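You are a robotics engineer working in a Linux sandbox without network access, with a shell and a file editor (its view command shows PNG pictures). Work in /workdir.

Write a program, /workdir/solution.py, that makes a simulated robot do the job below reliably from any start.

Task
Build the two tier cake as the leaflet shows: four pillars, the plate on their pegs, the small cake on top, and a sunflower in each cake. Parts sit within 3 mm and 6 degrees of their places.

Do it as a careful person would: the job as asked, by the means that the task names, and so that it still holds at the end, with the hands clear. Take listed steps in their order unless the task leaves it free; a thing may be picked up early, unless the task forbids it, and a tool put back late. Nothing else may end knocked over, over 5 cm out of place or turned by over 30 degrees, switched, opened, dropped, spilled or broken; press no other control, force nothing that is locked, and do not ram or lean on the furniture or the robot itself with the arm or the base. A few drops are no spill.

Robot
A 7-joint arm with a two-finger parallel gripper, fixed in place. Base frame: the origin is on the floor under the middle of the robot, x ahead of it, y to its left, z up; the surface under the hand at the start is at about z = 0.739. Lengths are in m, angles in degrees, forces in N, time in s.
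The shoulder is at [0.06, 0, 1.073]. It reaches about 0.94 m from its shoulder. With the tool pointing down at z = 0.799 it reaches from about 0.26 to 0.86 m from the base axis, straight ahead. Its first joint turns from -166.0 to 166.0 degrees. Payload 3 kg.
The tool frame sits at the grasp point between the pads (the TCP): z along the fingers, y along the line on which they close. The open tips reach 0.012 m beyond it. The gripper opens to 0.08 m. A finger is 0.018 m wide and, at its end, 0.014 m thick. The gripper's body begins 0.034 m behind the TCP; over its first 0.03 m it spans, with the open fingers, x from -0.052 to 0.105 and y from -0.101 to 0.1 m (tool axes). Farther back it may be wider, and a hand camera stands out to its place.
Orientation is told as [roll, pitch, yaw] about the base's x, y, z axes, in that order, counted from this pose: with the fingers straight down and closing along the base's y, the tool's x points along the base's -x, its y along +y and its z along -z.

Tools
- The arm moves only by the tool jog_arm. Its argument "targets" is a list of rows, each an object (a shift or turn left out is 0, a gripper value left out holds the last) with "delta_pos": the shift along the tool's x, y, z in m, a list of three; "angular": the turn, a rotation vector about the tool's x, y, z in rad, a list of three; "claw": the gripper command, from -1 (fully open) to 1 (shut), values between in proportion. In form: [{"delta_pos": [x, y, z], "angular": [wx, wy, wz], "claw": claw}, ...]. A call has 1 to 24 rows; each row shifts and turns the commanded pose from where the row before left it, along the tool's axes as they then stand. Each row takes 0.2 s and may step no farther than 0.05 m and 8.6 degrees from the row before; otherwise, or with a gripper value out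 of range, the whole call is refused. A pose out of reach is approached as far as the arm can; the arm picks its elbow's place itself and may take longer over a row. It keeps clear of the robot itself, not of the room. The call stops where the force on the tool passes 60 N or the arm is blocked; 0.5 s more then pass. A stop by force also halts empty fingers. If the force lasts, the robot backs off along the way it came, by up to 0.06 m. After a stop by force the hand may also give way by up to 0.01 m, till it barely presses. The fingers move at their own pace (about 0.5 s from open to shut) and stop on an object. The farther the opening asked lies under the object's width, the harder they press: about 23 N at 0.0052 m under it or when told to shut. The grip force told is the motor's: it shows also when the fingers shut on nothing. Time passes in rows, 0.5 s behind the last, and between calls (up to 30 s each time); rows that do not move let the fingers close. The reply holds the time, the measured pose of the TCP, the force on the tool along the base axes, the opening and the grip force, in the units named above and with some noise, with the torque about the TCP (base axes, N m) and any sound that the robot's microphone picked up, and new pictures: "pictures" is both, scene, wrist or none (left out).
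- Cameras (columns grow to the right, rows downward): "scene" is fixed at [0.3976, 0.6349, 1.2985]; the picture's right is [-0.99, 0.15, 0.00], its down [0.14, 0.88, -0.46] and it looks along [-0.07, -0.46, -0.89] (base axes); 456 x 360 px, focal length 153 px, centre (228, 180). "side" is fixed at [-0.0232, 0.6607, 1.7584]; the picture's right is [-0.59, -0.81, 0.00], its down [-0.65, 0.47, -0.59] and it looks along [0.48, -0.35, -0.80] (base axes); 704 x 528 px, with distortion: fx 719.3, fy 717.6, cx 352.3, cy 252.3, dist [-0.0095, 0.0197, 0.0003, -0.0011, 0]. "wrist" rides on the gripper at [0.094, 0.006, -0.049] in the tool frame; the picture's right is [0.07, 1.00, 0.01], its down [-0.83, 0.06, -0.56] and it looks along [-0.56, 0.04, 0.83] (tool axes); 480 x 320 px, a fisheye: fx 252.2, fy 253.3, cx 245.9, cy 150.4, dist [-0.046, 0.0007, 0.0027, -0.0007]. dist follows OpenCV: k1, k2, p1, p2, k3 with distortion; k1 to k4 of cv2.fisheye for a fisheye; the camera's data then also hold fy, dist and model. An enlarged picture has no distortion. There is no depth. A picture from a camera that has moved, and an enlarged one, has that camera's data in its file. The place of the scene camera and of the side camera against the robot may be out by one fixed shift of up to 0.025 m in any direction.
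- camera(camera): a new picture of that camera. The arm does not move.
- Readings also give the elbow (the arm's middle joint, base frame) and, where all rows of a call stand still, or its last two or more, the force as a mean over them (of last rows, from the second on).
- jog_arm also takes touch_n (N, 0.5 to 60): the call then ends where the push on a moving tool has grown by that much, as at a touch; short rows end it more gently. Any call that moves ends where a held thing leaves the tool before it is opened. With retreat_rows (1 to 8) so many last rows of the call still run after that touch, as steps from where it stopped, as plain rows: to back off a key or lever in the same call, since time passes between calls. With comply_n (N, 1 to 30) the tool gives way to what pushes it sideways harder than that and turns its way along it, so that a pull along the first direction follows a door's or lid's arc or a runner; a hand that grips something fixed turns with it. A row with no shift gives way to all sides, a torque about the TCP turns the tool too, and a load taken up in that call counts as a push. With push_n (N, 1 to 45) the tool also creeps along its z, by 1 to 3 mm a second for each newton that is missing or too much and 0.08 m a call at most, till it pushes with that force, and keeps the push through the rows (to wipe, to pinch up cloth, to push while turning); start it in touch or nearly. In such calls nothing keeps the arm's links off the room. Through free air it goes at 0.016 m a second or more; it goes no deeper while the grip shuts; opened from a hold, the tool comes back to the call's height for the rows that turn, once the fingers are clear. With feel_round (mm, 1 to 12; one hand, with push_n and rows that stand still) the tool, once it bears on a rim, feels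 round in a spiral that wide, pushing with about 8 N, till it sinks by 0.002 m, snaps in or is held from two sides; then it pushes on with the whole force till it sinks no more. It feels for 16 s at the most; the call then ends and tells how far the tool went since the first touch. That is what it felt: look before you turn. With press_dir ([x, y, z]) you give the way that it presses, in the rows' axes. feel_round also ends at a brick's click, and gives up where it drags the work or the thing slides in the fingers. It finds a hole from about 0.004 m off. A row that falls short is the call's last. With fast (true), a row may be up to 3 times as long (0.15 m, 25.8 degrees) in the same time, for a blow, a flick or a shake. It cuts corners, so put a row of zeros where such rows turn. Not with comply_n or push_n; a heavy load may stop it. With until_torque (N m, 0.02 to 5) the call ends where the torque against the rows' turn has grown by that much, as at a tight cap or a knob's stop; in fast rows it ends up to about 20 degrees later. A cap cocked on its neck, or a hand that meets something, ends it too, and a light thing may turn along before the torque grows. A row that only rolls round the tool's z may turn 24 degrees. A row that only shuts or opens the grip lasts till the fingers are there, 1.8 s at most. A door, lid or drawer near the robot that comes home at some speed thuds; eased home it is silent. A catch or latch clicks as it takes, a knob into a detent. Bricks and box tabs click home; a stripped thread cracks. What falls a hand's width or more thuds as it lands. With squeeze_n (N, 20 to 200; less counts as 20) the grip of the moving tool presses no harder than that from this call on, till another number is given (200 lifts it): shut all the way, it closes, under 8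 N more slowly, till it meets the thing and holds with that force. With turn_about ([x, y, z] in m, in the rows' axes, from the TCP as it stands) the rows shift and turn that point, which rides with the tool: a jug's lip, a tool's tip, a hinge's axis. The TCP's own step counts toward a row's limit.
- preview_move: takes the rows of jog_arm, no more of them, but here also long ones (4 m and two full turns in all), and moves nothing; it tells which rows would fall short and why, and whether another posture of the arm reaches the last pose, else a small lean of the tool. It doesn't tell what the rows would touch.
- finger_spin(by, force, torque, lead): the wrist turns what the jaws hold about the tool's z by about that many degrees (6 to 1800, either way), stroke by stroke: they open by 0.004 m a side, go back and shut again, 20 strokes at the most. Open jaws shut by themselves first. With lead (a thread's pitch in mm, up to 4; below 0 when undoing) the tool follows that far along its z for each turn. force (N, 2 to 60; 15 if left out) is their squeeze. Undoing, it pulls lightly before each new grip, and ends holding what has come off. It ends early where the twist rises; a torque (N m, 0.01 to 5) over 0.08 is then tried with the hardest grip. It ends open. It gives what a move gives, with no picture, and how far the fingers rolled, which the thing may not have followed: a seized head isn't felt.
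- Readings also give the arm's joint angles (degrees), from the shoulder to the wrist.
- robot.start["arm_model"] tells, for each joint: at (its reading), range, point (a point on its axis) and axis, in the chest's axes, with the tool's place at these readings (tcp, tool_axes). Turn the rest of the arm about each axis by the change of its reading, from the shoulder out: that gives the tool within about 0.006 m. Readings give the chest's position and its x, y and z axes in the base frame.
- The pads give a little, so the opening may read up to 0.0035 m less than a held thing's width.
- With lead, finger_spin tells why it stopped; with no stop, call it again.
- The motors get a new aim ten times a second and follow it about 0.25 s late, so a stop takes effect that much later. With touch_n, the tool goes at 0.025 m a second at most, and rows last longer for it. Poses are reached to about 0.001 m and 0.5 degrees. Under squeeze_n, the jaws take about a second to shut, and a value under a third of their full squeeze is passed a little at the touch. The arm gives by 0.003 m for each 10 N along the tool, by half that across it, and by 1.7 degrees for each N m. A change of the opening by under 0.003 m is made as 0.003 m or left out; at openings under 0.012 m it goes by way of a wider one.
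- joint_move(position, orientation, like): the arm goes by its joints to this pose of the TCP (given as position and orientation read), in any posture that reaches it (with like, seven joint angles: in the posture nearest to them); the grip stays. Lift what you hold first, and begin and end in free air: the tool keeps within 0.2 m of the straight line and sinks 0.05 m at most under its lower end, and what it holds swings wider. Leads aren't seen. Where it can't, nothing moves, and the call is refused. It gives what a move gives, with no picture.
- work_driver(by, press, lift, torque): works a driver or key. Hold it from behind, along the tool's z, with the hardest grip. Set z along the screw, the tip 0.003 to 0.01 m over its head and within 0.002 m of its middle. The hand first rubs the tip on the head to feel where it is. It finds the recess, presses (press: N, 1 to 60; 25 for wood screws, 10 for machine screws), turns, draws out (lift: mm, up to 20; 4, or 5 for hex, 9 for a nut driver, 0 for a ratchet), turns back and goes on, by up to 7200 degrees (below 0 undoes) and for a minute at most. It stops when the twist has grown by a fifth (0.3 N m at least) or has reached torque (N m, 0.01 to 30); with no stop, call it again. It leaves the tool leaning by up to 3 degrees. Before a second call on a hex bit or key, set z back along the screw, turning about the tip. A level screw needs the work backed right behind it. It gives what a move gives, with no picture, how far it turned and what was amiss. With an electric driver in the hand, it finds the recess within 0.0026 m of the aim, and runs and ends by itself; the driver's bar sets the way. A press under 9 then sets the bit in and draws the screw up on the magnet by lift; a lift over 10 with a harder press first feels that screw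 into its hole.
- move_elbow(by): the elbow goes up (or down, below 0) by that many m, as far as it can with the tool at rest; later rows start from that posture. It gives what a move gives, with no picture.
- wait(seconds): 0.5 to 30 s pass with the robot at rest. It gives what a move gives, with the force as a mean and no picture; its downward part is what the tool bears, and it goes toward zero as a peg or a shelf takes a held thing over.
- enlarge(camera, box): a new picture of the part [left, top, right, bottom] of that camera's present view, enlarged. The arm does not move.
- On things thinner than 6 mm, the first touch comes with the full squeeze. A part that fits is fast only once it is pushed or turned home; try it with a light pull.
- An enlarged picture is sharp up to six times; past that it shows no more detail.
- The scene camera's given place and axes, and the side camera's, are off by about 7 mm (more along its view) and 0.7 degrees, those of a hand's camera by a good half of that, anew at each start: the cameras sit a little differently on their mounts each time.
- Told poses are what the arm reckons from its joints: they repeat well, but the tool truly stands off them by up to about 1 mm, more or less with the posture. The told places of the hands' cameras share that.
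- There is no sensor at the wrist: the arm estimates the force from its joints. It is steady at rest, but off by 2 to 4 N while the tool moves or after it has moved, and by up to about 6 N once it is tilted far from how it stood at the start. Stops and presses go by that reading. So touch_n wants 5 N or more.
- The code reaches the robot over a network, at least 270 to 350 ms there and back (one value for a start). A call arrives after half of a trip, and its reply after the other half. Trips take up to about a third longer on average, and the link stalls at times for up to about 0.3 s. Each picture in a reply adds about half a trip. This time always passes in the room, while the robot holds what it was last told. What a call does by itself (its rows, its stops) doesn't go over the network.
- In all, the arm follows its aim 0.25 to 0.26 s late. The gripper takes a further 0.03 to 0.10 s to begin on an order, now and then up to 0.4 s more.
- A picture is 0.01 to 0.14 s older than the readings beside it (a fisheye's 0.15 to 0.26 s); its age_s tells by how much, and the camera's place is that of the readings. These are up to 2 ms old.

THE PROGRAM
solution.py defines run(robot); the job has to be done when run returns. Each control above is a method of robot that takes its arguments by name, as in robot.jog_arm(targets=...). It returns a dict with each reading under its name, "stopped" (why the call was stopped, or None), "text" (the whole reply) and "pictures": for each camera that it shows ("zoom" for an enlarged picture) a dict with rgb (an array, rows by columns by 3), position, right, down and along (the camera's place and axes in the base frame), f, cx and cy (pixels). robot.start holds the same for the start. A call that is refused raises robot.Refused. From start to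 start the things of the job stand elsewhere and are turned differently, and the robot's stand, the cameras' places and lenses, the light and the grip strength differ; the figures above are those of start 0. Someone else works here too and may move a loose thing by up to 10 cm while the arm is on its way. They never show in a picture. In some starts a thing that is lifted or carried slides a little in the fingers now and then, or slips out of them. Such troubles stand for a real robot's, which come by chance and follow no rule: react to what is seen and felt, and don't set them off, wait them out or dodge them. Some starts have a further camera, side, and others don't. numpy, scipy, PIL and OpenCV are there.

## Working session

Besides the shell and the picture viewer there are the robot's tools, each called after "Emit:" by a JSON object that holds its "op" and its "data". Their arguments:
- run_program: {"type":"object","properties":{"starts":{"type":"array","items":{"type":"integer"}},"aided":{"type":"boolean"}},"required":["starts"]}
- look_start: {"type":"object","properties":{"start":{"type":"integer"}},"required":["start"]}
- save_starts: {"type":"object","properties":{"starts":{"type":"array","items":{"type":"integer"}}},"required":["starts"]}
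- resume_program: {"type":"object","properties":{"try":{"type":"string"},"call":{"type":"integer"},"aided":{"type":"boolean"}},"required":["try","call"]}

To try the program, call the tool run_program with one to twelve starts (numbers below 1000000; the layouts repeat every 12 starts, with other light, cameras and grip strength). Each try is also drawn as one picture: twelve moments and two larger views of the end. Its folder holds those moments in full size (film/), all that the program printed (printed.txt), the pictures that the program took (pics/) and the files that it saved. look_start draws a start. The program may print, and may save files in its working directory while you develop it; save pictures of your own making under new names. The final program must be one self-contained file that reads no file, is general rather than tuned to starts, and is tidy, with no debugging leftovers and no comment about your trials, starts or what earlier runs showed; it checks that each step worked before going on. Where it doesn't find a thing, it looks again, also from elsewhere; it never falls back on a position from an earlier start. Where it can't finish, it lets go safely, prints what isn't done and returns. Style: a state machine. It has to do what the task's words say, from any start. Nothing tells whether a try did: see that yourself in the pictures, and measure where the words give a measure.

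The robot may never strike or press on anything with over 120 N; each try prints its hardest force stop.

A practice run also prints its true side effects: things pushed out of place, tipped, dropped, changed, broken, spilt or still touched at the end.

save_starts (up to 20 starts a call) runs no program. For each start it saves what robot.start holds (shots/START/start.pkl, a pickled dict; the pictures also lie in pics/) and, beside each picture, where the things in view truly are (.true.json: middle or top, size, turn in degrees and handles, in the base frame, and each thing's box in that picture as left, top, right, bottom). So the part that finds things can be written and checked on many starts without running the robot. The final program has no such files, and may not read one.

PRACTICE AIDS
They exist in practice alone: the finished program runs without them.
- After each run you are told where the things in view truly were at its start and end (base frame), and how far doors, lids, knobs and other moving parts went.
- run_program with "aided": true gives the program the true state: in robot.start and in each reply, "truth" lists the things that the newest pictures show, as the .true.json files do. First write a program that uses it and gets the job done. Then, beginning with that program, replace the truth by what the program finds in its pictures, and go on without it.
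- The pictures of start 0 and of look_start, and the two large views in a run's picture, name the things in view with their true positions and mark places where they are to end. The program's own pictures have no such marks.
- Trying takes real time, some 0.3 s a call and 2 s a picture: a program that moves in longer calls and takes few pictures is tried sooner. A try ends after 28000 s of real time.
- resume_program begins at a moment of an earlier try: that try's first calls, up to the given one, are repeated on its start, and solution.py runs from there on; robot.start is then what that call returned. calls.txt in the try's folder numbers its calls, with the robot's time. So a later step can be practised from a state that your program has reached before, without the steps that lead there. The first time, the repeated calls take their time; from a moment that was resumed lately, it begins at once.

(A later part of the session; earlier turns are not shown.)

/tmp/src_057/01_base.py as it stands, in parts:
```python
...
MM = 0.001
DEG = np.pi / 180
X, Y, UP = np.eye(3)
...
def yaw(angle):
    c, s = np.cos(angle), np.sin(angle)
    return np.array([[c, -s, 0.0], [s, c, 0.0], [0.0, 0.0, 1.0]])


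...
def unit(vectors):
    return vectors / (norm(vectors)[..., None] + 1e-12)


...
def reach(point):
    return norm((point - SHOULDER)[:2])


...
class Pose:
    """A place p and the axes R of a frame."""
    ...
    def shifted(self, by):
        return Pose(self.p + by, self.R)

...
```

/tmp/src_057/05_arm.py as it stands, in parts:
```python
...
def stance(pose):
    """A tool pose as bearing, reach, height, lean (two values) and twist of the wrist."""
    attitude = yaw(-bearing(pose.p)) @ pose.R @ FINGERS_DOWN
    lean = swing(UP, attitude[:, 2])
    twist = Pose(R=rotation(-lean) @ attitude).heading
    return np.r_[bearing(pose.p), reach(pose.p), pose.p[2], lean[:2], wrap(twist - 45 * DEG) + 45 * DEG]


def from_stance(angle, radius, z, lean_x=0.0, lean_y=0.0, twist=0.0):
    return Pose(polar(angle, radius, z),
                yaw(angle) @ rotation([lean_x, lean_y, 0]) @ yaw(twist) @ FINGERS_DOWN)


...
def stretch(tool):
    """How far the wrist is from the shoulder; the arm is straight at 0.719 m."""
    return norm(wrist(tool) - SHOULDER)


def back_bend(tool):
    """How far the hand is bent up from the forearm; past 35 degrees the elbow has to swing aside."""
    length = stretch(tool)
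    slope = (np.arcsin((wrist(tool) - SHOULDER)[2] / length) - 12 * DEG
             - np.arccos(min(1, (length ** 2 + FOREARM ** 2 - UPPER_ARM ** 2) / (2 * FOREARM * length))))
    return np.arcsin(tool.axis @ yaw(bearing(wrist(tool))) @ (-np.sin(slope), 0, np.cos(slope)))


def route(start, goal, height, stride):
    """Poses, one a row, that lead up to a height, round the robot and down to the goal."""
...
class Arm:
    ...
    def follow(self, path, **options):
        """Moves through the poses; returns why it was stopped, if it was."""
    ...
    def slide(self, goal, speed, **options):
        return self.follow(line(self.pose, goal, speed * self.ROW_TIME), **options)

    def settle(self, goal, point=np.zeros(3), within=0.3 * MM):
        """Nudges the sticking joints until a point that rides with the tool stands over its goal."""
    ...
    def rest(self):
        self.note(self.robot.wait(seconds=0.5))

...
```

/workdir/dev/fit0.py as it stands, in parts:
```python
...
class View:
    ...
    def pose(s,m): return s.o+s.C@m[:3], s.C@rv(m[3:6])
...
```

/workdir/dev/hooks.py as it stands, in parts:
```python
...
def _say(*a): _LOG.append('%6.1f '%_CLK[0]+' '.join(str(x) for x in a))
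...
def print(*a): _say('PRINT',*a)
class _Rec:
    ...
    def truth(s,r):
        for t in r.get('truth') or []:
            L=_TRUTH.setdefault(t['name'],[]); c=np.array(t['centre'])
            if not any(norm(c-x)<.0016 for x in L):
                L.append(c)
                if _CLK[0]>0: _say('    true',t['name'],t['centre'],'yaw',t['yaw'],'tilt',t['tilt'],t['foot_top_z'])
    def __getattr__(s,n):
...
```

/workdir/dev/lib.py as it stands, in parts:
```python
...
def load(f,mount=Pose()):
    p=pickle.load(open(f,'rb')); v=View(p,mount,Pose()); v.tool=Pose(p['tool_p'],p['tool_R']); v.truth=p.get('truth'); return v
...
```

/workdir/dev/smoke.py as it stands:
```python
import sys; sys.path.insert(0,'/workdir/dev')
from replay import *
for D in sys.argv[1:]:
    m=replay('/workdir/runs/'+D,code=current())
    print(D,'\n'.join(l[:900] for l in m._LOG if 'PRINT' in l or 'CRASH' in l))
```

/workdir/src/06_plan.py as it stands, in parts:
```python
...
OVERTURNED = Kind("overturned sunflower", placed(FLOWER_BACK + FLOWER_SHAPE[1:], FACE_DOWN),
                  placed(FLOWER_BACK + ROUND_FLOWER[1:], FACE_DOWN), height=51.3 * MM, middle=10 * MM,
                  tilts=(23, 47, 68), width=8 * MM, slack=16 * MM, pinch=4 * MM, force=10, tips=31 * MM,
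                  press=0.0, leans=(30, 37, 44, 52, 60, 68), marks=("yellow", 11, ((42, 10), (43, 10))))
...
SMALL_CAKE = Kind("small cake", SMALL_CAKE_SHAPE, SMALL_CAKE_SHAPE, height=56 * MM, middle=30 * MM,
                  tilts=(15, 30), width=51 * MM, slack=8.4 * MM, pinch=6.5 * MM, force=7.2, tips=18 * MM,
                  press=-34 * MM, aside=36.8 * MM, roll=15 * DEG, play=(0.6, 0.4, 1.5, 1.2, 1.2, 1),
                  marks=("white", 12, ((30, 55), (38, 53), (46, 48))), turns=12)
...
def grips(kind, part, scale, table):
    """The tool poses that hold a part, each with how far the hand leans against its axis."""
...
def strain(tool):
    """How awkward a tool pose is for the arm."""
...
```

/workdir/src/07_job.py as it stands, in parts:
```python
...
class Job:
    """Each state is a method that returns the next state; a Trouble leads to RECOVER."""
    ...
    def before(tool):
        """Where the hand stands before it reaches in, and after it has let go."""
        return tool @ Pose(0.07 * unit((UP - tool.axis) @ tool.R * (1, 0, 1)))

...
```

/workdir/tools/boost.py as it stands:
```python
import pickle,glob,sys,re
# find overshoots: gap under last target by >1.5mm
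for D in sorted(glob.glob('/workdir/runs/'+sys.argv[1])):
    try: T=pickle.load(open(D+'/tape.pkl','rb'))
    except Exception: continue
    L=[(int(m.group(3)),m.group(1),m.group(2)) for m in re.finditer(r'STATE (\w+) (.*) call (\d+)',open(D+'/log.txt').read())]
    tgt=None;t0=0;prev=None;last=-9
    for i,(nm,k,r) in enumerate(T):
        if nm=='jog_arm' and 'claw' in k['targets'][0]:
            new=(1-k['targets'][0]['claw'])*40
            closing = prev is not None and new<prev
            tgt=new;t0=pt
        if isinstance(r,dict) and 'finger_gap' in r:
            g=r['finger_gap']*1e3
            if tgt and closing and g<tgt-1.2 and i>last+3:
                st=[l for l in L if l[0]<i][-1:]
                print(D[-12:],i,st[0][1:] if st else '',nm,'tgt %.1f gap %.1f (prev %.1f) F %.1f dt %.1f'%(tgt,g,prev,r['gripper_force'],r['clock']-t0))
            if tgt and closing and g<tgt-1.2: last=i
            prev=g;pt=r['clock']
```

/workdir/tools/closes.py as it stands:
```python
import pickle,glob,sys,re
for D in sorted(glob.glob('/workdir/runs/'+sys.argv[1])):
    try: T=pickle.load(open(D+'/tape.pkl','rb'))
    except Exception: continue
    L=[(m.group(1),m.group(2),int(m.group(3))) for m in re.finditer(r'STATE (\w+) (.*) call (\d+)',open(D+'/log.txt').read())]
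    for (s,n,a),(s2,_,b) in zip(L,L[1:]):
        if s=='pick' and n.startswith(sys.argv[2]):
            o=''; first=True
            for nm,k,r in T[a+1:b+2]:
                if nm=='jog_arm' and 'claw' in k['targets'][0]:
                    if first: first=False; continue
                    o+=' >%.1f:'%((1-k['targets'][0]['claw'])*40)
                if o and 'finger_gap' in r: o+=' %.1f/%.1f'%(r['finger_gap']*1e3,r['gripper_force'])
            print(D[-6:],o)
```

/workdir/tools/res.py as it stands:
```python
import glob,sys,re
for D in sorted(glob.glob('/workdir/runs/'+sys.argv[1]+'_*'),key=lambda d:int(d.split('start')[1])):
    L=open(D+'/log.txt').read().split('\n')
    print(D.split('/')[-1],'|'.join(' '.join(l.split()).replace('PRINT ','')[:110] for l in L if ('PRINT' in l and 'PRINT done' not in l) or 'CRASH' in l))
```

```bash
cd /workdir && tools/lg 058_start103 'STATE' | grep -v 'pillar\|sunfl\|leaflet' | cut -c1-150
```

```text
 689.8 STATE verify small cake on the plate call 2
 692.2 #3 5 [0.5279 -0.3971 1.0841] [-0.2 0.2 -40.6] F [1.0 -0.4 -0.7] gap 0.0612 0.0 |0.0612 0.1
 696.1 #6 6 [0.5969 -0.298 1.084] [0.0 0.0 -29.2] F [0.4 0.5 0.9] gap 0.0612 0.1
 696.1 true flower block [0.756 -0.059 0.758] yaw -138.0 tilt 0 [0.738 0.778] |0.0612 0.0
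 697.4 fit1 verify q 0.83 p [ 564.56 -346.97 905.49] tilt [-0.01 0.08] hd 66.7 72.7:0.98/257 57.3:0.57/165 moved [-0.06 2.38 0.05]
 697.4 STATE nudge small cake on the plate call 8
 701.2 #10 3 {'squeeze_n': 20} [0.5968 -0.2982 1.0839] [0.0 0.1 -29.1] F [0.7 0.3 0.9] gap 0.0043 0.1 |0.0043 0.1
 705.6 #12 11 [0.5626 -0.2676 1.0193] [0.1 -0.1 -88.3] F [1.8 -1.5 2.4] gap 0.0043 0.1
 710.0 #13 18 t9 [0.5622 -0.2682 0.929] [0.0 -0.1 -88.8] F [0.7 -1.1 1.8] gap 0.0043 0.0
 712.9 #14 10 t7 [0.5625 -0.278 0.9294] [0.0 -0.1 -88.8] F [0.3 0.3 0.0] gap 0.0043 0.1
 712.9 true red velvet top tier [0.566 -0.349 0.936] yaw -43.0 tilt 0 [0.907 0.966]
 715.7 #15 10 [0.5627 -0.2684 1.0191] [-0.1 0.4 -88.3] F [1.9 -0.2 1.0] gap 0.0043 0.1
 715.7 STATE verify small cake on the plate call 15
 718.8 #16 11 [0.5954 -0.2982 1.0834] [0.0 0.1 -29.4] F [-0.2 -0.4 0.1] gap 0.0043 0.1 |0.0043 0.0
 722.6 #19 6 [0.5292 -0.3978 1.0842] [0.0 -0.2 -40.0] F [1.0 -0.6 2.4] gap 0.0043 0.1 |0.0043 0.0
 724.0 fit2 verify q 0.84 p [ 565.01 -348.78 905.5 ] tilt [-0.01 0.05] hd 66.7 72.7:0.98/256 57.3:0.61/167 moved [0.4 0.56 0.06]
 724.0 fit3 locate_cake q 0.49 p [ 564.48 -348.44 837.61] tilt [0. 0.01] hd 7.9 78.4:0.67/456 4.25:0.12/272 3.9:0.73/66 moved [-0.13 0.9 0. ]
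 724.0 PRINT done: small cake on the plate
```

```bash
cd /workdir && for r in 057_start112 032_start67 044_start69; do echo $r; grep 'true sunfl\|PRINT pick\|STATE pick sunf' runs/$r/log.txt | awk '!/reach far/ || !n++' | cut -c1-110 | uniq -f1 | grep -v 'STATE pick.*call [5-9][0-9][0-9]'| tail -12; done; tools/lg 057_start112 'STATE pick sunflower in the small' 'STATE sweep' | cut -c1-170 | head -20
```

```text
057_start112
 180.5     true sunflower pick [0.343, 0.462, 0.895] yaw 89.0 tilt 0 [0.869, 0.92]
 185.9     true sunflower pick [0.343, 0.462, 0.863] yaw 89.0 tilt 0 [0.837, 0.888]
 189.7     true sunflower pick [0.343, 0.462, 0.853] yaw 89.0 tilt 0 [0.828, 0.879]
 194.5     true sunflower pick [0.342, 0.461, 0.854] yaw 89.0 tilt 0 [0.828, 0.879]
 199.3     true sunflower pick [0.342, 0.461, 0.852] yaw 89.0 tilt 0 [0.827, 0.878]
 208.1     true sunflower pick [0.343, 0.461, 0.83] yaw 89.0 tilt 0 [0.805, 0.856]
 211.1     true sunflower pick [0.343, 0.461, 0.819] yaw 89.0 tilt 0 [0.794, 0.844]
 701.5 STATE pick sunflower in the small cake call 424
 720.0     true sunflower pick [0.037, 0.898, 0.757] yaw -95.0 tilt 180 [0.732, 0.783]
 730.9 PRINT pick: the fingers did not meet the sunflower
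 829.2 STATE pick sunflower in the small cake call 498
 829.2 PRINT pick: the arm does not reach far enough for the overturned sunflower
032_start67
 673.0 STATE pick sunflower in the small cake call 412
 690.5     true sunflower pick [1.022, -0.133, 0.759] yaw 30.0 tilt 47 [0.699, 0.818]
 709.7 PRINT pick: the fingers did not meet the sunflower
 807.1 STATE pick sunflower in the small cake call 490
 807.1 PRINT pick: the sunflower is out of reach
 899.6 PRINT pick: the sunflower is out of reach
 992.6 PRINT pick: the sunflower is out of reach
1087.9 PRINT pick: the sunflower is out of reach
1181.7 PRINT pick: the sunflower is out of reach
1273.7 PRINT pick: the sunflower is out of reach
1376.4 PRINT pick: the sunflower is out of reach
1477.0 PRINT pick: the sunflower is out of reach
044_start69
 516.1     true sunflower pick [0.646, 0.14, 0.896] yaw 46.0 tilt 2 [0.87, 0.923]
 520.3     true sunflower pick [0.595, 0.141, 0.898] yaw 46.0 tilt 2 [0.871, 0.924]
 524.0     true sunflower pick [0.595, 0.141, 0.866] yaw 42.0 tilt 1 [0.84, 0.892]
 528.0     true sunflower pick [0.596, 0.141, 0.856] yaw 42.0 tilt 2 [0.83, 0.883]
 533.7     true sunflower pick [0.595, 0.141, 0.832] yaw 42.0 tilt 2 [0.805, 0.859]
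 536.5     true sunflower pick [0.595, 0.141, 0.822] yaw 42.0 tilt 1 [0.796, 0.848]
 766.4     true sunflower pick [0.596, 0.14, 0.823] yaw 42.0 tilt 0 [0.798, 0.848]
1036.5 STATE pick sunflower in the small cake call 483
1061.3     true sunflower pick [0.697, 0.58, 0.762] yaw -8.0 tilt 1 [0.736, 0.788]
1062.6     true sunflower pick [0.769, 0.641, 0.756] yaw 15.0 tilt 46 [0.7, 0.813]
1063.9     true sunflower pick [0.788, 0.632, 0.756] yaw 56.0 tilt 47 [0.701, 0.811]
1072.2 PRINT pick: the fingers did not meet the sunflower

 701.5 STATE pick sunflower in the small cake call 424
 704.8 #426 3 {'squeeze_n': 20} [-0.029 0.6948 1.0437] [0.0 0.0 97.5] F [-1.5 0.3 0.7] gap 0.0464 0.1 |0.0464 0.1
 711.3 #428 22 [0.0864 0.8115 0.8591] [0.0 21.9 -135.4] F [0.2 0.8 -0.1] gap 0.0464 0.0
 712.6 #429 join 0 [0.0857 0.8113 0.8587] [-0.1 21.9 -135.4] F [1.8 3.1 0.2] gap 0.0464 0.0 |0.0464 0.1
 713.9 fit158 pick q 0.99 p [ 96.22 822.41 733.85] tilt [-0.01 -0.18] hd 29.8 17.1:0.94/80 40.25:0.96/132 38.85:0.96/132 moved [-0.23 0.54 0. ]
 720.0 #432 24 t9 [0.0975 0.8224 0.7895] [0.0 21.9 -135.5] F [1.6 1.2 -1.2] gap 0.0464 0.0
 720.0 true sunflower pick [0.037 0.898 0.757] yaw -95.0 tilt 180 [0.732 0.783]
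 721.6 #433 4 [0.0956 0.8223 0.7909] [0.0 21.9 -135.4] F [-0.2 2.4 1.0] gap 0.0464 0.1
 724.0 #434 3 {'squeeze_n': 20} [0.0957 0.8222 0.7909] [0.0 21.9 -135.3] F [0.7 1.6 1.1] gap 0.0286 0.1 |0.0286 0.1
 727.0 #436 3 {'squeeze_n': 20} [0.0957 0.8222 0.7909] [0.0 21.9 -135.3] F [0.8 1.7 1.2] gap 0.0246 0.1 |0.0246 0.0 |0.0246 0.0 |0.0246 0.1
 730.9 PRINT pick: the fingers did not meet the sunflower
 730.9 STATE recover sunflower in the small cake call 439
 732.5 #440 3 {'squeeze_n': 20} [0.0957 0.8222 0.7909] [0.0 21.9 -135.3] F [0.7 1.6 1.1] gap 0.0456 0.0 |0.0456 0.1
 736.4 #442 9 [0.0865 0.8125 0.8595] [-0.1 21.9 -135.3] F [-0.2 2.4 -1.2] gap 0.0456 0.0
 736.4 STATE sweep sunflower in the small cake call 442
```

```bash
cd /workdir && tools/lg 057_start112 '829.2 STATE pick' 'STATE sweep' | cut -c1-220 | head -8; grep -B6 '829.2 STATE pick' runs/057_start112/log.txt | cut -c1-170; cat > dev/e41.py <<'E'
exec(open('/workdir/dev/lib.py').read())
P=lambda x:Pose(x[1],x[2])
d=pickle.load(open('/workdir/runs/057_start112/snap.pkl','rb'))[498][1]; part=P(d['part'])
o=sorted((stretch(t),strain(t),round(l/DEG),round(stance(t)[5]/DEG),round(back_bend(t)/DEG)) for t,l in grips(OVERTURNED,part,d['scale'],d['table']))
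print(part.p,reach(part.p)); print(np.array(o[:8]).round(3).tolist())
for lean in (20,30,40,50,60,70,80):
  print(lean,[max((r for r in np.arange(.7,1.1,.002) if stretch(from_stance(0,r,z,0,-lean*DEG))<.7185),default=0).round(3) for z in (.75,.77,.79)])
E
python dev/e41.py
```

```text
 829.2 STATE pick sunflower in the small cake call 498
 829.2 PRINT pick: the arm does not reach far enough for the overturned sunflower
 829.2 STATE recover sunflower in the small cake call 498
 834.1 #499 3 {'squeeze_n': 20} [-0.0733 0.6867 1.0427] [0.1 0.2 101.2] F [0.7 0.3 1.1] gap 0.0456 0.1 |0.0456 0.0
 838.1 #501 9 [-0.0733 0.6866 1.1126] [0.1 0.2 101.2] F [-1.2 0.9 1.0] gap 0.0456 0.1
 838.1 STATE sweep sunflower in the small cake call 501
 829.2   dented q 0.71 p [ 37.03 897.27 703.02] tilt [ 0.09 -0.14] hd 2.9 17.1:0.09/170 40.25:0.83/264 38.85:0.96/264
 829.2   fit181 inspect q 0.57 p [ 38.16 891.25 709.49] tilt [-0.8   1.83] hd -0.2 17.1:0.10/171 40.7:0.88/250 moved [ -3.84  -0.78 -13.76]
 829.2   fit182 inspect q 0.71 p [ 37.06 896.92 703.43] tilt [ 0.08 -0.14] hd 2.9 17.1:0.09/170 40.25:0.83/264 38.85:0.96/264 moved [-1.1   5.67 -6.06]
 829.2   dented q 0.71 p [ 37.06 896.92 703.43] tilt [ 0.08 -0.14] hd 2.9 17.1:0.09/170 40.25:0.83/264 38.85:0.96/264
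 829.2   fit201 inspect q 0.97 p [ 36.91 896.88 734.13] tilt [ 0.44 -0.02] hd -0.0 27.2:0.93/184 40.7:0.98/250 moved [ -5.09  20.88 -17.13]
 829.2   fit202 inspect q 0.97 p [ 36.94 897.17 733.61] tilt [ 0.01 -0.12] hd 2.9 27.2:0.93/184 40.25:0.96/264 38.85:0.96/264 moved [ 0.03  0.29 -0.52]
 829.2 STATE pick sunflower in the small cake call 498
[0.04 0.9  0.73] 0.8974700224619715
[[0.72, inf, 52.0, -13.0, -8.0], [0.72, inf, 52.0, 167.0, -8.0], [0.721, inf, 52.0, 17.0, -9.0], [0.721, inf, 52.0, 197.0, -9.0], [0.721, inf, 52.0, 2.0, -7.0], [0.721, inf, 52.0, 182.0, -7.0], [0.721, inf, 68.0, -28.0, 5.0], [0.721, inf, 68.0, 152.0, 5.0]]
20 [np.float64(0.854), np.float64(0.858), np.float64(0.862)]
30 [np.float64(0.872), np.float64(0.878), np.float64(0.882)]
40 [np.float64(0.884), np.float64(0.89), np.float64(0.894)]
50 [np.float64(0.884), np.float64(0.892), np.float64(0.898)]
60 [np.float64(0.878), np.float64(0.886), np.float64(0.894)]
70 [np.float64(0.862), np.float64(0.87), np.float64(0.878)]
80 [np.float64(0.878), np.float64(0.884), np.float64(0.888)]
```

```bash
cd /workdir && ./mk; python dev/smoke.py 040_start78 | tail -1
```

```text
 762.1 PRINT the cake is built
```

Emit:
{"op": "run_program", "data": {"starts": [124,125,126,127,128,129,130,131,132,133,134,135], "aided": true}}

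```text
start 124: the program ran to its end; ended at 785 s after 455 calls; force stops 0; side effects: tc upper broken; picture: runs/059_start124/film.png
truly, at the start (base frame, m): large lemon ring cake middle [0.342, 0.462, 0.779], turned -9.0 degrees; white cake pillar middle [0.063, 0.554, 0.786], turned -100.0 degrees; white cake pillar middle [0.102, 0.587, 0.786], turned -93.0 degrees; white cake pillar middle [0.142, 0.62, 0.786], turned -42.0 degrees; white cake pillar middle [0.181, 0.653, 0.786], turned 56.0 degrees; sunflower pick middle [-0.078, 0.668, 0.757], turned 119.0 degrees; white separator plate middle [0.629, 0.292, 0.75], turned -54.0 degrees; red velvet top tier middle [0.505, 0.143, 0.788], turned -23.0 degrees; sunflower pick middle [0.095, 0.822, 0.757], turned 95.0 degrees; round riser middle [0.51, 0.135, 0.747], turned -48.0 degrees
truly, at the end (base frame, m): large lemon ring cake middle [0.343, 0.462, 0.779], turned -9.0 degrees; white cake pillar middle [0.393, 0.497, 0.842], turned -140.0 degrees; white cake pillar middle [0.307, 0.512, 0.842], turned -121.0 degrees; white cake pillar middle [0.379, 0.412, 0.842], turned -38.0 degrees; white cake pillar middle [0.293, 0.426, 0.842], turned 47.0 degrees; sunflower pick middle [0.344, 0.462, 0.818], turned 89.0 degrees; white separator plate middle [0.343, 0.462, 0.901], turned -9.0 degrees; red velvet top tier middle [0.341, 0.464, 0.917], turned 21.0 degrees; sunflower pick middle [0.343, 0.462, 0.937], turned -92.0 degrees

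start 125: the program ran to its end; ended at 887 s after 520 calls; force stops 0; side effects: none; picture: runs/059_start125/film.png
truly, at the start (base frame, m): large lemon ring cake middle [0.56, 0.161, 0.785], turned -82.0 degrees; white cake pillar middle [0.422, 0.411, 0.792], turned -175.0 degrees; white cake pillar middle [0.47, 0.39, 0.792], turned 141.0 degrees; white cake pillar middle [0.518, 0.369, 0.792], turned -17.0 degrees; white cake pillar middle [0.566, 0.349, 0.792], turned 94.0 degrees; sunflower pick middle [0.484, 0.63, 0.763], turned -163.0 degrees; white separator plate middle [0.608, -0.203, 0.756], turned 174.0 degrees; red velvet top tier middle [0.374, -0.219, 0.795], turned -65.0 degrees; sunflower pick middle [0.686, 0.495, 0.763], turned 14.0 degrees; pillar block middle [0.494, 0.38, 0.757], turned -114.0 degrees; flower block middle [0.524, 0.537, 0.757], turned -71.0 degrees
truly, at the end (base frame, m): large lemon ring cake middle [0.56, 0.161, 0.785], turned -82.0 degrees; white cake pillar middle [0.598, 0.211, 0.849], turned 163.0 degrees; white cake pillar middle [0.51, 0.199, 0.849], turned 123.0 degrees; white cake pillar middle [0.61, 0.123, 0.849], turned -55.0 degrees; white cake pillar middle [0.522, 0.112, 0.849], turned -39.0 degrees; sunflower pick middle [0.56, 0.161, 0.825], turned 158.0 degrees; white separator plate middle [0.56, 0.162, 0.91], turned -172.0 degrees; red velvet top tier middle [0.559, 0.16, 0.926], turned -18.0 degrees; sunflower pick middle [0.56, 0.161, 0.947], turned -51.0 degrees

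start 126: the program ran to its end; ended at 768 s after 443 calls; force stops 0; side effects: none; picture: runs/059_start126/film.png
truly, at the start (base frame, m): large lemon ring cake middle [0.436, 0.236, 0.782], turned -172.0 degrees; white cake pillar middle [0.415, 0.485, 0.789], turned -175.0 degrees; white cake pillar middle [0.467, 0.491, 0.789], turned 3.0 degrees; white cake pillar middle [0.519, 0.497, 0.789], turned 46.0 degrees; white cake pillar middle [0.571, 0.502, 0.789], turned 15.0 degrees; sunflower pick middle [0.4, 0.672, 0.76], turned 160.0 degrees; white separator plate middle [0.549, -0.029, 0.753], turned 33.0 degrees; red velvet top tier middle [0.396, -0.114, 0.792], turned 161.0 degrees; sunflower pick middle [0.598, 0.663, 0.754], turned -123.0 degrees; pillar block middle [0.493, 0.494, 0.753], turned -84.0 degrees
truly, at the end (base frame, m): large lemon ring cake middle [0.436, 0.236, 0.782], turned -172.0 degrees; white cake pillar middle [0.474, 0.286, 0.846], turned 170.0 degrees; white cake pillar middle [0.386, 0.274, 0.846], turned -8.0 degrees; white cake pillar middle [0.486, 0.198, 0.846], turned 24.0 degrees; white cake pillar middle [0.398, 0.186, 0.846], turned -7.0 degrees; sunflower pick middle [0.436, 0.236, 0.822], turned 139.0 degrees; white separator plate middle [0.436, 0.236, 0.907], turned -82.0 degrees; red velvet top tier middle [0.436, 0.235, 0.923], turned -152.0 degrees; sunflower pick middle [0.436, 0.236, 0.944], turned 87.0 degrees

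start 127: the program ran to its end; ended at 977 s after 543 calls; force stops 0; side effects: none; picture: runs/059_start127/film.png
truly, at the start (base frame, m): large lemon ring cake middle [0.566, -0.349, 0.788], turned -128.0 degrees; white cake pillar middle [0.647, -0.092, 0.795], turned -64.0 degrees; white cake pillar middle [0.686, -0.131, 0.795], turned 144.0 degrees; white cake pillar middle [0.725, -0.169, 0.795], turned 120.0 degrees; white cake pillar middle [0.764, -0.208, 0.795], turned 52.0 degrees; sunflower pick middle [0.812, 0.024, 0.765], turned 153.0 degrees; white separator plate middle [0.37, -0.57, 0.758], turned -139.0 degrees; red velvet top tier middle [0.23, -0.453, 0.796], turned -80.0 degrees; sunflower pick middle [0.942, -0.121, 0.765], turned 17.0 degrees
truly, at the end (base frame, m): large lemon ring cake middle [0.566, -0.349, 0.788], turned -128.0 degrees; white cake pillar middle [0.631, -0.341, 0.855], turned -83.0 degrees; white cake pillar middle [0.558, -0.283, 0.855], turned 137.0 degrees; white cake pillar middle [0.574, -0.414, 0.855], turned 97.0 degrees; white cake pillar middle [0.501, -0.357, 0.855], turned 30.0 degrees; sunflower pick middle [0.566, -0.349, 0.83], turned -87.0 degrees; white separator plate middle [0.566, -0.349, 0.919], turned -128.0 degrees; red velvet top tier middle [0.566, -0.35, 0.936], turned -38.0 degrees; sunflower pick middle [0.566, -0.349, 0.958], turned 141.0 degrees

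start 128: the program ran to its end; ended at 781 s after 448 calls; force stops 0; side effects: none; picture: runs/059_start128/film.png
truly, at the start (base frame, m): large lemon ring cake middle [0.514, 0.272, 0.792], turned -135.0 degrees; white cake pillar middle [0.294, 0.403, 0.799], turned -131.0 degrees; white cake pillar middle [0.333, 0.436, 0.799], turned 141.0 degrees; white cake pillar middle [0.373, 0.469, 0.799], turned 125.0 degrees; white cake pillar middle [0.412, 0.502, 0.799], turned 166.0 degrees; sunflower pick middle [0.171, 0.545, 0.775], turned 42.0 degrees; white separator plate middle [0.792, 0.125, 0.764], turned -57.0 degrees; red velvet top tier middle [0.598, 0.046, 0.802], turned 180.0 degrees; sunflower pick middle [0.494, 0.665, 0.771], turned -103.0 degrees; pillar block middle [0.353, 0.453, 0.764], turned -50.0 degrees; flower block middle [0.197, 0.519, 0.764], turned -19.0 degrees
truly, at the end (base frame, m): large lemon ring cake middle [0.514, 0.272, 0.792], turned -135.0 degrees; white cake pillar middle [0.576, 0.272, 0.855], turned -161.0 degrees; white cake pillar middle [0.515, 0.334, 0.855], turned 111.0 degrees; white cake pillar middle [0.514, 0.21, 0.855], turned 96.0 degrees; white cake pillar middle [0.453, 0.272, 0.855], turned 138.0 degrees; sunflower pick middle [0.514, 0.273, 0.832], turned -12.0 degrees; white separator plate middle [0.515, 0.271, 0.916], turned 135.0 degrees; red velvet top tier middle [0.514, 0.273, 0.931], turned -152.0 degrees; sunflower pick middle [0.514, 0.271, 0.952], turned -116.0 degrees

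start 129: the program ran to its end; ended at 763 s after 450 calls; force stops 0; side effects: none; picture: runs/059_start129/film.png
truly, at the start (base frame, m): large lemon ring cake middle [0.595, 0.141, 0.784], turned -98.0 degrees; white cake pillar middle [0.393, 0.366, 0.79], turned -67.0 degrees; white cake pillar middle [0.443, 0.359, 0.79], turned -132.0 degrees; white cake pillar middle [0.494, 0.352, 0.79], turned 30.0 degrees; white cake pillar middle [0.544, 0.344, 0.79], turned -17.0 degrees; sunflower pick middle [0.376, 0.478, 0.762], turned -104.0 degrees; white separator plate middle [0.636, -0.137, 0.755], turned -81.0 degrees; red velvet top tier middle [0.447, -0.283, 0.794], turned -56.0 degrees; sunflower pick middle [0.695, 0.581, 0.762], turned -8.0 degrees; round riser middle [0.449, -0.261, 0.752], turned -48.0 degrees
truly, at the end (base frame, m): large lemon ring cake middle [0.595, 0.141, 0.784], turned -98.0 degrees; white cake pillar middle [0.643, 0.178, 0.846], turned -91.0 degrees; white cake pillar middle [0.558, 0.19, 0.846], turned -153.0 degrees; white cake pillar middle [0.632, 0.093, 0.846], turned -7.0 degrees; white cake pillar middle [0.546, 0.104, 0.846], turned -38.0 degrees; sunflower pick middle [0.595, 0.141, 0.823], turned -139.0 degrees; white separator plate middle [0.595, 0.142, 0.906], turned -8.0 degrees; red velvet top tier middle [0.595, 0.141, 0.921], turned -6.0 degrees; sunflower pick middle [0.595, 0.142, 0.941], turned 154.0 degrees

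start 130: the program ran to its end; ended at 775 s after 445 calls; force stops 0; side effects: none; picture: runs/059_start130/film.png
truly, at the start (base frame, m): large lemon ring cake middle [0.577, 0.217, 0.786], turned -110.0 degrees; white cake pillar middle [0.467, 0.437, 0.793], turned 42.0 degrees; white cake pillar middle [0.52, 0.439, 0.793], turned 103.0 degrees; white cake pillar middle [0.573, 0.441, 0.793], turned 85.0 degrees; white cake pillar middle [0.627, 0.443, 0.793], turned -151.0 degrees; sunflower pick middle [0.481, 0.674, 0.764], turned 177.0 degrees; white separator plate middle [0.608, -0.085, 0.757], turned 100.0 degrees; red velvet top tier middle [0.42, -0.134, 0.794], turned 103.0 degrees; sunflower pick middle [0.692, 0.633, 0.764], turned 162.0 degrees; round riser middle [0.43, -0.142, 0.752], turned -98.0 degrees; leaflet middle [0.857, 0.008, 0.874], turned -93.0 degrees
truly, at the end (base frame, m): large lemon ring cake middle [0.577, 0.217, 0.786], turned -110.0 degrees; white cake pillar middle [0.635, 0.244, 0.851], turned 21.0 degrees; white cake pillar middle [0.55, 0.275, 0.851], turned 84.0 degrees; white cake pillar middle [0.604, 0.159, 0.851], turned 50.0 degrees; white cake pillar middle [0.519, 0.19, 0.851], turned -171.0 degrees; sunflower pick middle [0.577, 0.217, 0.827], turned 175.0 degrees; white separator plate middle [0.578, 0.217, 0.914], turned 160.0 degrees; red velvet top tier middle [0.577, 0.218, 0.93], turned 155.0 degrees; sunflower pick middle [0.578, 0.217, 0.951], turned -24.0 degrees

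start 131: the program ran to its end; ended at 759 s after 444 calls; force stops 0; side effects: none; picture: runs/059_start131/film.png
truly, at the start (base frame, m): large lemon ring cake middle [0.525, 0.382, 0.791], turned 50.0 degrees; white cake pillar middle [0.334, 0.538, 0.798], turned -14.0 degrees; white cake pillar middle [0.372, 0.577, 0.798], turned 149.0 degrees; white cake pillar middle [0.41, 0.616, 0.798], turned 171.0 degrees; white cake pillar middle [0.448, 0.655, 0.798], turned -81.0 degrees; sunflower pick middle [0.19, 0.596, 0.773], turned 93.0 degrees; white separator plate middle [0.808, 0.196, 0.761], turned -56.0 degrees; red velvet top tier middle [0.682, 0.059, 0.799], turned -51.0 degrees; sunflower pick middle [0.363, 0.776, 0.768], turned 156.0 degrees
truly, at the end (base frame, m): large lemon ring cake middle [0.525, 0.382, 0.791], turned 50.0 degrees; white cake pillar middle [0.59, 0.388, 0.858], turned -40.0 degrees; white cake pillar middle [0.519, 0.448, 0.858], turned 138.0 degrees; white cake pillar middle [0.531, 0.317, 0.858], turned 146.0 degrees; white cake pillar middle [0.46, 0.376, 0.858], turned -91.0 degrees; sunflower pick middle [0.525, 0.383, 0.833], turned 55.0 degrees; white separator plate middle [0.525, 0.382, 0.921], turned 139.0 degrees; red velvet top tier middle [0.524, 0.384, 0.938], turned -15.0 degrees; sunflower pick middle [0.525, 0.382, 0.959], turned -30.0 degrees

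start 132: the program ran to its end; ended at 781 s after 447 calls; force stops 0; side effects: none; picture: runs/059_start132/film.png
truly, at the start (base frame, m): large lemon ring cake middle [0.454, 0.202, 0.789], turned -96.0 degrees; white cake pillar middle [0.306, 0.417, 0.796], turned 109.0 degrees; white cake pillar middle [0.358, 0.433, 0.796], turned -37.0 degrees; white cake pillar middle [0.41, 0.448, 0.796], turned -4.0 degrees; white cake pillar middle [0.462, 0.464, 0.796], turned 155.0 degrees; sunflower pick middle [0.585, 0.542, 0.766], turned 171.0 degrees; white separator plate middle [0.575, -0.087, 0.759], turned -82.0 degrees; red velvet top tier middle [0.386, -0.138, 0.797], turned 104.0 degrees; sunflower pick middle [0.571, 0.72, 0.766], turned -130.0 degrees; pillar block middle [0.384, 0.441, 0.759], turned -73.0 degrees
truly, at the end (base frame, m): large lemon ring cake middle [0.454, 0.203, 0.789], turned -96.0 degrees; white cake pillar middle [0.504, 0.244, 0.855], turned 71.0 degrees; white cake pillar middle [0.413, 0.254, 0.855], turned -58.0 degrees; white cake pillar middle [0.495, 0.151, 0.855], turned -24.0 degrees; white cake pillar middle [0.402, 0.161, 0.855], turned 133.0 degrees; sunflower pick middle [0.454, 0.203, 0.83], turned 128.0 degrees; white separator plate middle [0.454, 0.202, 0.919], turned -97.0 degrees; red velvet top tier middle [0.454, 0.201, 0.935], turned 138.0 degrees; sunflower pick middle [0.453, 0.202, 0.957], turned 29.0 degrees

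start 133: the program ran to its end; ended at 731 s after 436 calls; force stops 0; side effects: none; picture: runs/059_start133/film.png
truly, at the start (base frame, m): large lemon ring cake middle [0.258, 0.486, 0.792], turned -120.0 degrees; white cake pillar middle [0.016, 0.559, 0.799], turned 161.0 degrees; white cake pillar middle [0.043, 0.603, 0.799], turned -120.0 degrees; white cake pillar middle [0.071, 0.647, 0.799], turned 130.0 degrees; white cake pillar middle [0.098, 0.691, 0.799], turned 61.0 degrees; sunflower pick middle [-0.081, 0.785, 0.771], turned 35.0 degrees; white separator plate middle [0.593, 0.377, 0.764], turned -36.0 degrees; red velvet top tier middle [0.416, 0.163, 0.801], turned 147.0 degrees; sunflower pick middle [0.218, 0.854, 0.771], turned 47.0 degrees; round riser middle [0.425, 0.184, 0.76], turned -22.0 degrees
truly, at the end (base frame, m): large lemon ring cake middle [0.258, 0.486, 0.792], turned -120.0 degrees; white cake pillar middle [0.242, 0.546, 0.855], turned 146.0 degrees; white cake pillar middle [0.199, 0.471, 0.855], turned -135.0 degrees; white cake pillar middle [0.318, 0.502, 0.855], turned 100.0 degrees; white cake pillar middle [0.274, 0.427, 0.855], turned 31.0 degrees; sunflower pick middle [0.258, 0.487, 0.832], turned 32.0 degrees; white separator plate middle [0.258, 0.487, 0.915], turned -30.0 degrees; red velvet top tier middle [0.26, 0.486, 0.931], turned -172.0 degrees; sunflower pick middle [0.258, 0.487, 0.951], turned 34.0 degrees

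start 134: the program ran to its end; ended at 778 s after 461 calls; force stops 0; side effects: none; picture: runs/059_start134/film.png
truly, at the start (base frame, m): large lemon ring cake middle [0.326, 0.396, 0.785], turned -67.0 degrees; white cake pillar middle [0.163, 0.547, 0.792], turned 34.0 degrees; white cake pillar middle [0.21, 0.573, 0.792], turned -147.0 degrees; white cake pillar middle [0.256, 0.6, 0.792], turned -168.0 degrees; white cake pillar middle [0.303, 0.626, 0.792], turned 162.0 degrees; sunflower pick middle [-0.034, 0.696, 0.762], turned 100.0 degrees; white separator plate middle [0.664, 0.132, 0.755], turned -113.0 degrees; red velvet top tier middle [0.47, 0.007, 0.793], turned -146.0 degrees; sunflower pick middle [0.07, 0.779, 0.762], turned 13.0 degrees; flower block middle [0.095, 0.652, 0.755], turned -52.0 degrees; pillar block middle [0.233, 0.587, 0.755], turned -60.0 degrees
truly, at the end (base frame, m): large lemon ring cake middle [0.326, 0.396, 0.785], turned -67.0 degrees; white cake pillar middle [0.349, 0.456, 0.85], turned 13.0 degrees; white cake pillar middle [0.266, 0.42, 0.85], turned -169.0 degrees; white cake pillar middle [0.386, 0.372, 0.85], turned 170.0 degrees; white cake pillar middle [0.303, 0.336, 0.85], turned 125.0 degrees; sunflower pick middle [0.326, 0.397, 0.825], turned 62.0 degrees; white separator plate middle [0.326, 0.396, 0.913], turned -66.0 degrees; red velvet top tier middle [0.326, 0.395, 0.929], turned -106.0 degrees; sunflower pick middle [0.325, 0.396, 0.95], turned -22.0 degrees

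start 135: the program ran to its end; ended at 742 s after 445 calls; force stops 0; side effects: none; picture: runs/059_start135/film.png
truly, at the start (base frame, m): large lemon ring cake middle [0.509, 0.147, 0.794], turned -76.0 degrees; white cake pillar middle [0.459, 0.395, 0.801], turned 86.0 degrees; white cake pillar middle [0.512, 0.399, 0.801], turned 40.0 degrees; white cake pillar middle [0.564, 0.404, 0.801], turned -35.0 degrees; white cake pillar middle [0.617, 0.408, 0.801], turned -79.0 degrees; sunflower pick middle [0.422, 0.501, 0.772], turned 175.0 degrees; white separator plate middle [0.621, -0.211, 0.765], turned 88.0 degrees; red velvet top tier middle [0.422, -0.186, 0.804], turned 169.0 degrees; sunflower pick middle [0.691, 0.61, 0.772], turned -104.0 degrees; round riser middle [0.433, -0.205, 0.761], turned -102.0 degrees
truly, at the end (base frame, m): large lemon ring cake middle [0.51, 0.147, 0.794], turned -76.0 degrees; white cake pillar middle [0.542, 0.202, 0.859], turned 72.0 degrees; white cake pillar middle [0.455, 0.179, 0.859], turned 24.0 degrees; white cake pillar middle [0.564, 0.114, 0.859], turned -65.0 degrees; white cake pillar middle [0.477, 0.092, 0.859], turned -94.0 degrees; sunflower pick middle [0.51, 0.147, 0.835], turned -121.0 degrees; white separator plate middle [0.509, 0.147, 0.921], turned 104.0 degrees; red velvet top tier middle [0.51, 0.146, 0.938], turned -143.0 degrees; sunflower pick middle [0.51, 0.147, 0.958], turned 49.0 degrees
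```

```bash
cd /workdir && python tools/res.py 059 | cut -c1-250; python tools/closes.py '059_*' small | cut -c4-150; python tools/boost.py '059_*' | grep -v sunfl | cut -c1-150; python tools/heldtrue.py 059; grep -c 'STATE nudge' runs/059*/log.txt | grep -v :0; grep -h 'dented' runs/059_start124/log.txt | cut -c1-150; grep 'STATE.*small cake on' runs/059_start124/log.txt
```

```text
059_start124 785.2 the cake is built
059_start125 198.7 insert: the sunflower is not in the hand as it was|283.5 the top of the large cake does not show as it should|886.4 the cake is built
059_start126 767.4 the cake is built
059_start127 194.0 pick: the fingers did not meet the sunflower|976.6 the cake is built
059_start128 780.4 the cake is built
059_start129 762.6 the cake is built
059_start130 775.2 the cake is built
059_start131 758.7 the cake is built
059_start132 781.0 the cake is built
059_start133 731.0 the cake is built
059_start134 777.8 the cake is built
059_start135 741.8 the cake is built
124  >43.4: 45.2/13.6 41.6/32.3 44.6/9.1 43.6/5.9 43.4/4.7 >40.2: 41.5/8.3 41.5/7.7 41.3/7.4 41.3/7.8
125  >44.2: 46.3/11.3 45.2/4.8 45.1/5.7 >41.0: 42.8/10.0 42.6/9.4 42.6/8.8 42.4/8.7
126  >44.4: 45.1/4.2 44.8/3.4 44.8/3.5 >41.2: 42.4/6.2 42.4/5.5 42.4/5.8 42.4/5.7
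127  >46.9: 51.5/16.7 48.2/12.1 48.0/12.1 47.7/10.3 47.7/10.5
128  >43.6: 45.4/9.7 44.6/5.6 44.5/4.0 >40.4: 41.9/10.1 41.8/9.2 41.8/9.0 41.8/9.6
129  >43.1: 45.5/17.4 44.2/6.9 44.2/6.6 44.0/6.6 44.0/5.9
130  >45.3: 47.4/14.6 46.5/11.0 46.5/10.1 46.0/9.0 46.0/9.4
131  >46.4: 49.5/17.1 48.3/9.3 48.4/9.9 48.4/9.5 48.4/9.2
132  >46.4: 48.5/11.3 48.1/8.9 48.1/8.6 47.9/8.6 47.9/7.9
133  >43.6: 46.2/13.3 44.1/4.4 44.1/3.8 >40.4: 41.7/8.7 41.7/7.8 41.4/7.5 41.4/7.3
134  >45.5: 48.2/17.2 45.9/5.9 45.9/5.6 >42.3: 43.4/10.0 43.4/10.8 43.4/11.1 43.4/10.4
135  >45.0: 48.5/13.1 47.7/12.1 47.6/11.5 47.7/11.7 47.7/11.1
059_start124 365 ('pick', 'small cake on the plate') wait tgt 43.4 gap 41.6 (prev 45.2) F 32.3 dt 3.3
059_start124 375 ('carry', 'small cake on the plate') jog_arm tgt 40.2 gap 38.2 (prev 41.3) F 31.7 dt 12.8
124  |   1/1 (-1 +0 +1)q82    4/3 (-1 -0 -1)q84    1/1 (-1 +0 -1)q86    0/2 (-0 -1 -1)q87 
125  |   1/1 (-0 -2 +0)q89    0/0 (-0 -1 -0)q90    0/0 (-0 -2 -0)q90    0/0 (-0 -2 -0)q89 
126  |   6/6 (-1 -0 +0)q90    0/1 (-1 -0 +0)q90    1/1 (-1 +0 +0)q91    1/1 (-0 +1 +0)q91 
127  |   4/4 (-0 -0 +2)q87    1/1 (+0 -1 +1)q87    0/0 (-0 +0 -0)q88    0/1 (+0 -1 +1)q88 
128  |   1/2 (-1 +0 +1)q88    1/1 (-1 +1 -0)q95    1/1 (-1 +1 -2)q95    0/1 (-0 +1 -2)q94 
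129  |   4/5 (-2 -1 -0)q89    1/1 (-1 -1 -0)q89    0/1 (-1 -1 -1)q89    0/1 (-1 -1 -1)q89 
130  |   5/5 (-0 +1 +1)q89    0/1 (-1 +1 +2)q86    0/1 (-1 +1 +2)q88    0/1 (-1 +1 +1)q87 
131  |   3/2 (-2 +0 +2)q89    0/2 (-1 -1 +1)q88    0/2 (-2 -1 +1)q88    0/2 (-2 -1 +1)q87 
132  |   2/2 (-1 -1 -0)q85    1/1 (+0 -0 -1)q87    1/1 (+0 +0 -2)q88    0/3 (+1 +0 -3)q89 
133  |   3/2 (+0 -0 -2)q81    2/2 (+0 -0 -2)q83    1/3 (+0 -0 -3)q81    1/3 (+2 -0 -3)q80 
134  |   2/2 (-0 -0 +1)q95    0/0 (-0 +0 +1)q93    1/0 (-0 -1 +0)q94    0/1 (+1 -0 -0)q93 
135  |   1/1 (-0 +1 +1)q90    2/1 (-0 +2 +0)q92    1/1 (+0 +2 -1)q94    1/1 (-0 +1 -1)q94 
runs/059_start127/log.txt:1
runs/059_start134/log.txt:1
 687.5   dented q 0.87 p [342.15 462.85 888.31] tilt [-0.1   0.03] hd 66.2 72.7:0.98/260 57.3:0.69/171 sq 0.060
 598.6 STATE find small cake on the plate call 350
 608.4 STATE pick small cake on the plate call 356
 637.5 STATE carry small cake on the plate call 371
 654.3 STATE insert small cake on the plate call 381
 673.1 STATE release small cake on the plate call 394
 680.4 STATE verify small cake on the plate call 397
```

```bash
cd /workdir && cat > dev/d19.py <<'E'

def _cake(rec):
    for e in rec.tape[::-1]:
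        for t in e[2].get('truth') or []:
            if t['name'].startswith('red'): return t
def _grip(t,roll=15,tips=18,off=0,aside=36.8,idx=None):
    S=t['size'][0]/.1455; part=Pose((*t['centre'][:2],t['foot_top_z'][0]),yaw(off*DEG))
    K=replace(SMALL_CAKE,roll=roll*DEG,tips=tips*MM,aside=aside*MM)
    G=[g for g,_ in grips(K,part,S,0)]
    if idx is None: idx=int(np.argmin([strain(g) for g in G]))
    return G[idx],S,idx
class _Exp:
    def __init__(s,rec): s.rec=rec; s.arm=Arm(rec)
    def at(s,u):
        s.arm.rest(); s.rec.camera(camera='wrist'); return (s.arm.pose.p-_cake(s.rec)['centre'])@u*1e3
    def run(s):
        a=s.arm; g,S,idx=_grip(_cake(s.rec)); a.follow(route(a.pose,Job.before(g),1.02,.045))
        for roll,tips in ((15,14),(15,18),(15,22),(15,26),(15,30),(22,20),(22,24),(28,24),(15,18)):
            s.rec.camera(camera='wrist'); t=_cake(s.rec)
            aside=(47*np.cos(roll*DEG)+12*np.sin(roll*DEG))/S
            g,S,_=_grip(t,roll,tips,0,aside,idx); u=unit((g.p-t['centre'])*(1,1,0))
            a.slide(g.shifted(.04*UP),.04); a.slide(g,.02,touch_n=9); a.settle(g,within=.7*MM); o=[s.at(u)]
            d=9 if tips<25 and roll<20 else 14
            for k in (-1,1):
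                a.slide(g.shifted(k*d*MM*u),.01); o.append(s.at(u))
            _say('EXP',roll,tips,'aside %.1f'%(aside*S),np.round(o,1),'play %.1f'%(o[2]-o[1]),'tcp z %.1f'%((a.pose.p[2]-t['foot_top_z'][0])*1e3),'tilt',_cake(s.rec)['tilt'])
            back=(np.array(_cake(s.rec)['centre'])-t['centre'])@u
            a.slide(a.pose.shifted(-((o[2]-o[1])*MM+back)*u),.01); a.slide(g,.02); a.slide(g.shifted(.04*UP),.04)
_START=_Exp
E
./mk dev/d19.py
```

```text
(no output)
```

Emit:
{"op": "run_program", "data": {"starts": [124], "aided": true}}

```text
start 124: the program ran to its end; ended at 203 s after 130 calls; force stops 0; side effects: the hand isn't clear of tc upper; picture: runs/060_start124/film.png
truly, at the start (base frame, m): large lemon ring cake middle [0.342, 0.462, 0.779], turned -9.0 degrees; white cake pillar middle [0.063, 0.554, 0.786], turned -100.0 degrees; white cake pillar middle [0.102, 0.587, 0.786], turned -93.0 degrees; white cake pillar middle [0.142, 0.62, 0.786], turned -42.0 degrees; white cake pillar middle [0.181, 0.653, 0.786], turned 56.0 degrees; sunflower pick middle [-0.078, 0.668, 0.757], turned 119.0 degrees; white separator plate middle [0.629, 0.292, 0.75], turned -54.0 degrees; red velvet top tier middle [0.505, 0.143, 0.788], turned -23.0 degrees; sunflower pick middle [0.095, 0.822, 0.757], turned 95.0 degrees; round riser middle [0.51, 0.135, 0.747], turned -48.0 degrees
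truly, at the end (base frame, m): large lemon ring cake middle [0.342, 0.462, 0.779], turned -9.0 degrees; white cake pillar middle [0.063, 0.554, 0.786], turned -100.0 degrees; white cake pillar middle [0.102, 0.587, 0.786], turned -93.0 degrees; white cake pillar middle [0.142, 0.62, 0.786], turned -42.0 degrees; white cake pillar middle [0.181, 0.653, 0.786], turned 56.0 degrees; sunflower pick middle [-0.078, 0.668, 0.757], turned 119.0 degrees; white separator plate middle [0.629, 0.292, 0.75], turned -54.0 degrees; red velvet top tier middle [0.51, 0.14, 0.788], turned -38.0 degrees; sunflower pick middle [0.095, 0.822, 0.757], turned 95.0 degrees; round riser middle [0.51, 0.135, 0.747], turned -48.0 degrees
```

```bash
cd /workdir && grep -h 'EXP\|CRASH' -A0 runs/060*/log.txt | cut -c1-150
```

```text
  18.4 EXP 15 14 aside 48.5 [49.  45.5 49.9] play 4.4 tcp z 24.8 tilt 0
--
  38.0 EXP 15 18 aside 48.5 [48.2 45.5 50.3] play 4.8 tcp z 29.5 tilt 0
--
  57.7 EXP 15 22 aside 48.5 [48.7 44.5 51.6] play 7.1 tcp z 33.4 tilt 0
--
  79.2 EXP 15 26 aside 48.5 [48.4 43.4 52.4] play 9.0 tcp z 37.0 tilt 0
--
 103.0 EXP 15 30 aside 48.5 [48.8 41.1 56.4] play 15.3 tcp z 42.8 tilt 1
--
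 126.3 EXP 22 20 aside 48.1 [48.2 43.3 52.4] play 9.1 tcp z 31.7 tilt 0
--
 150.2 EXP 22 24 aside 48.1 [47.8 39.8 54.7] play 14.9 tcp z 34.5 tilt 1
--
 174.5 EXP 28 24 aside 47.1 [46.9 36.3 54.9] play 18.6 tcp z 33.5 tilt 0
--
 196.5 EXP 15 18 aside 48.5 [48.7 44.2 51.7] play 7.4 tcp z 28.6 tilt 0
```

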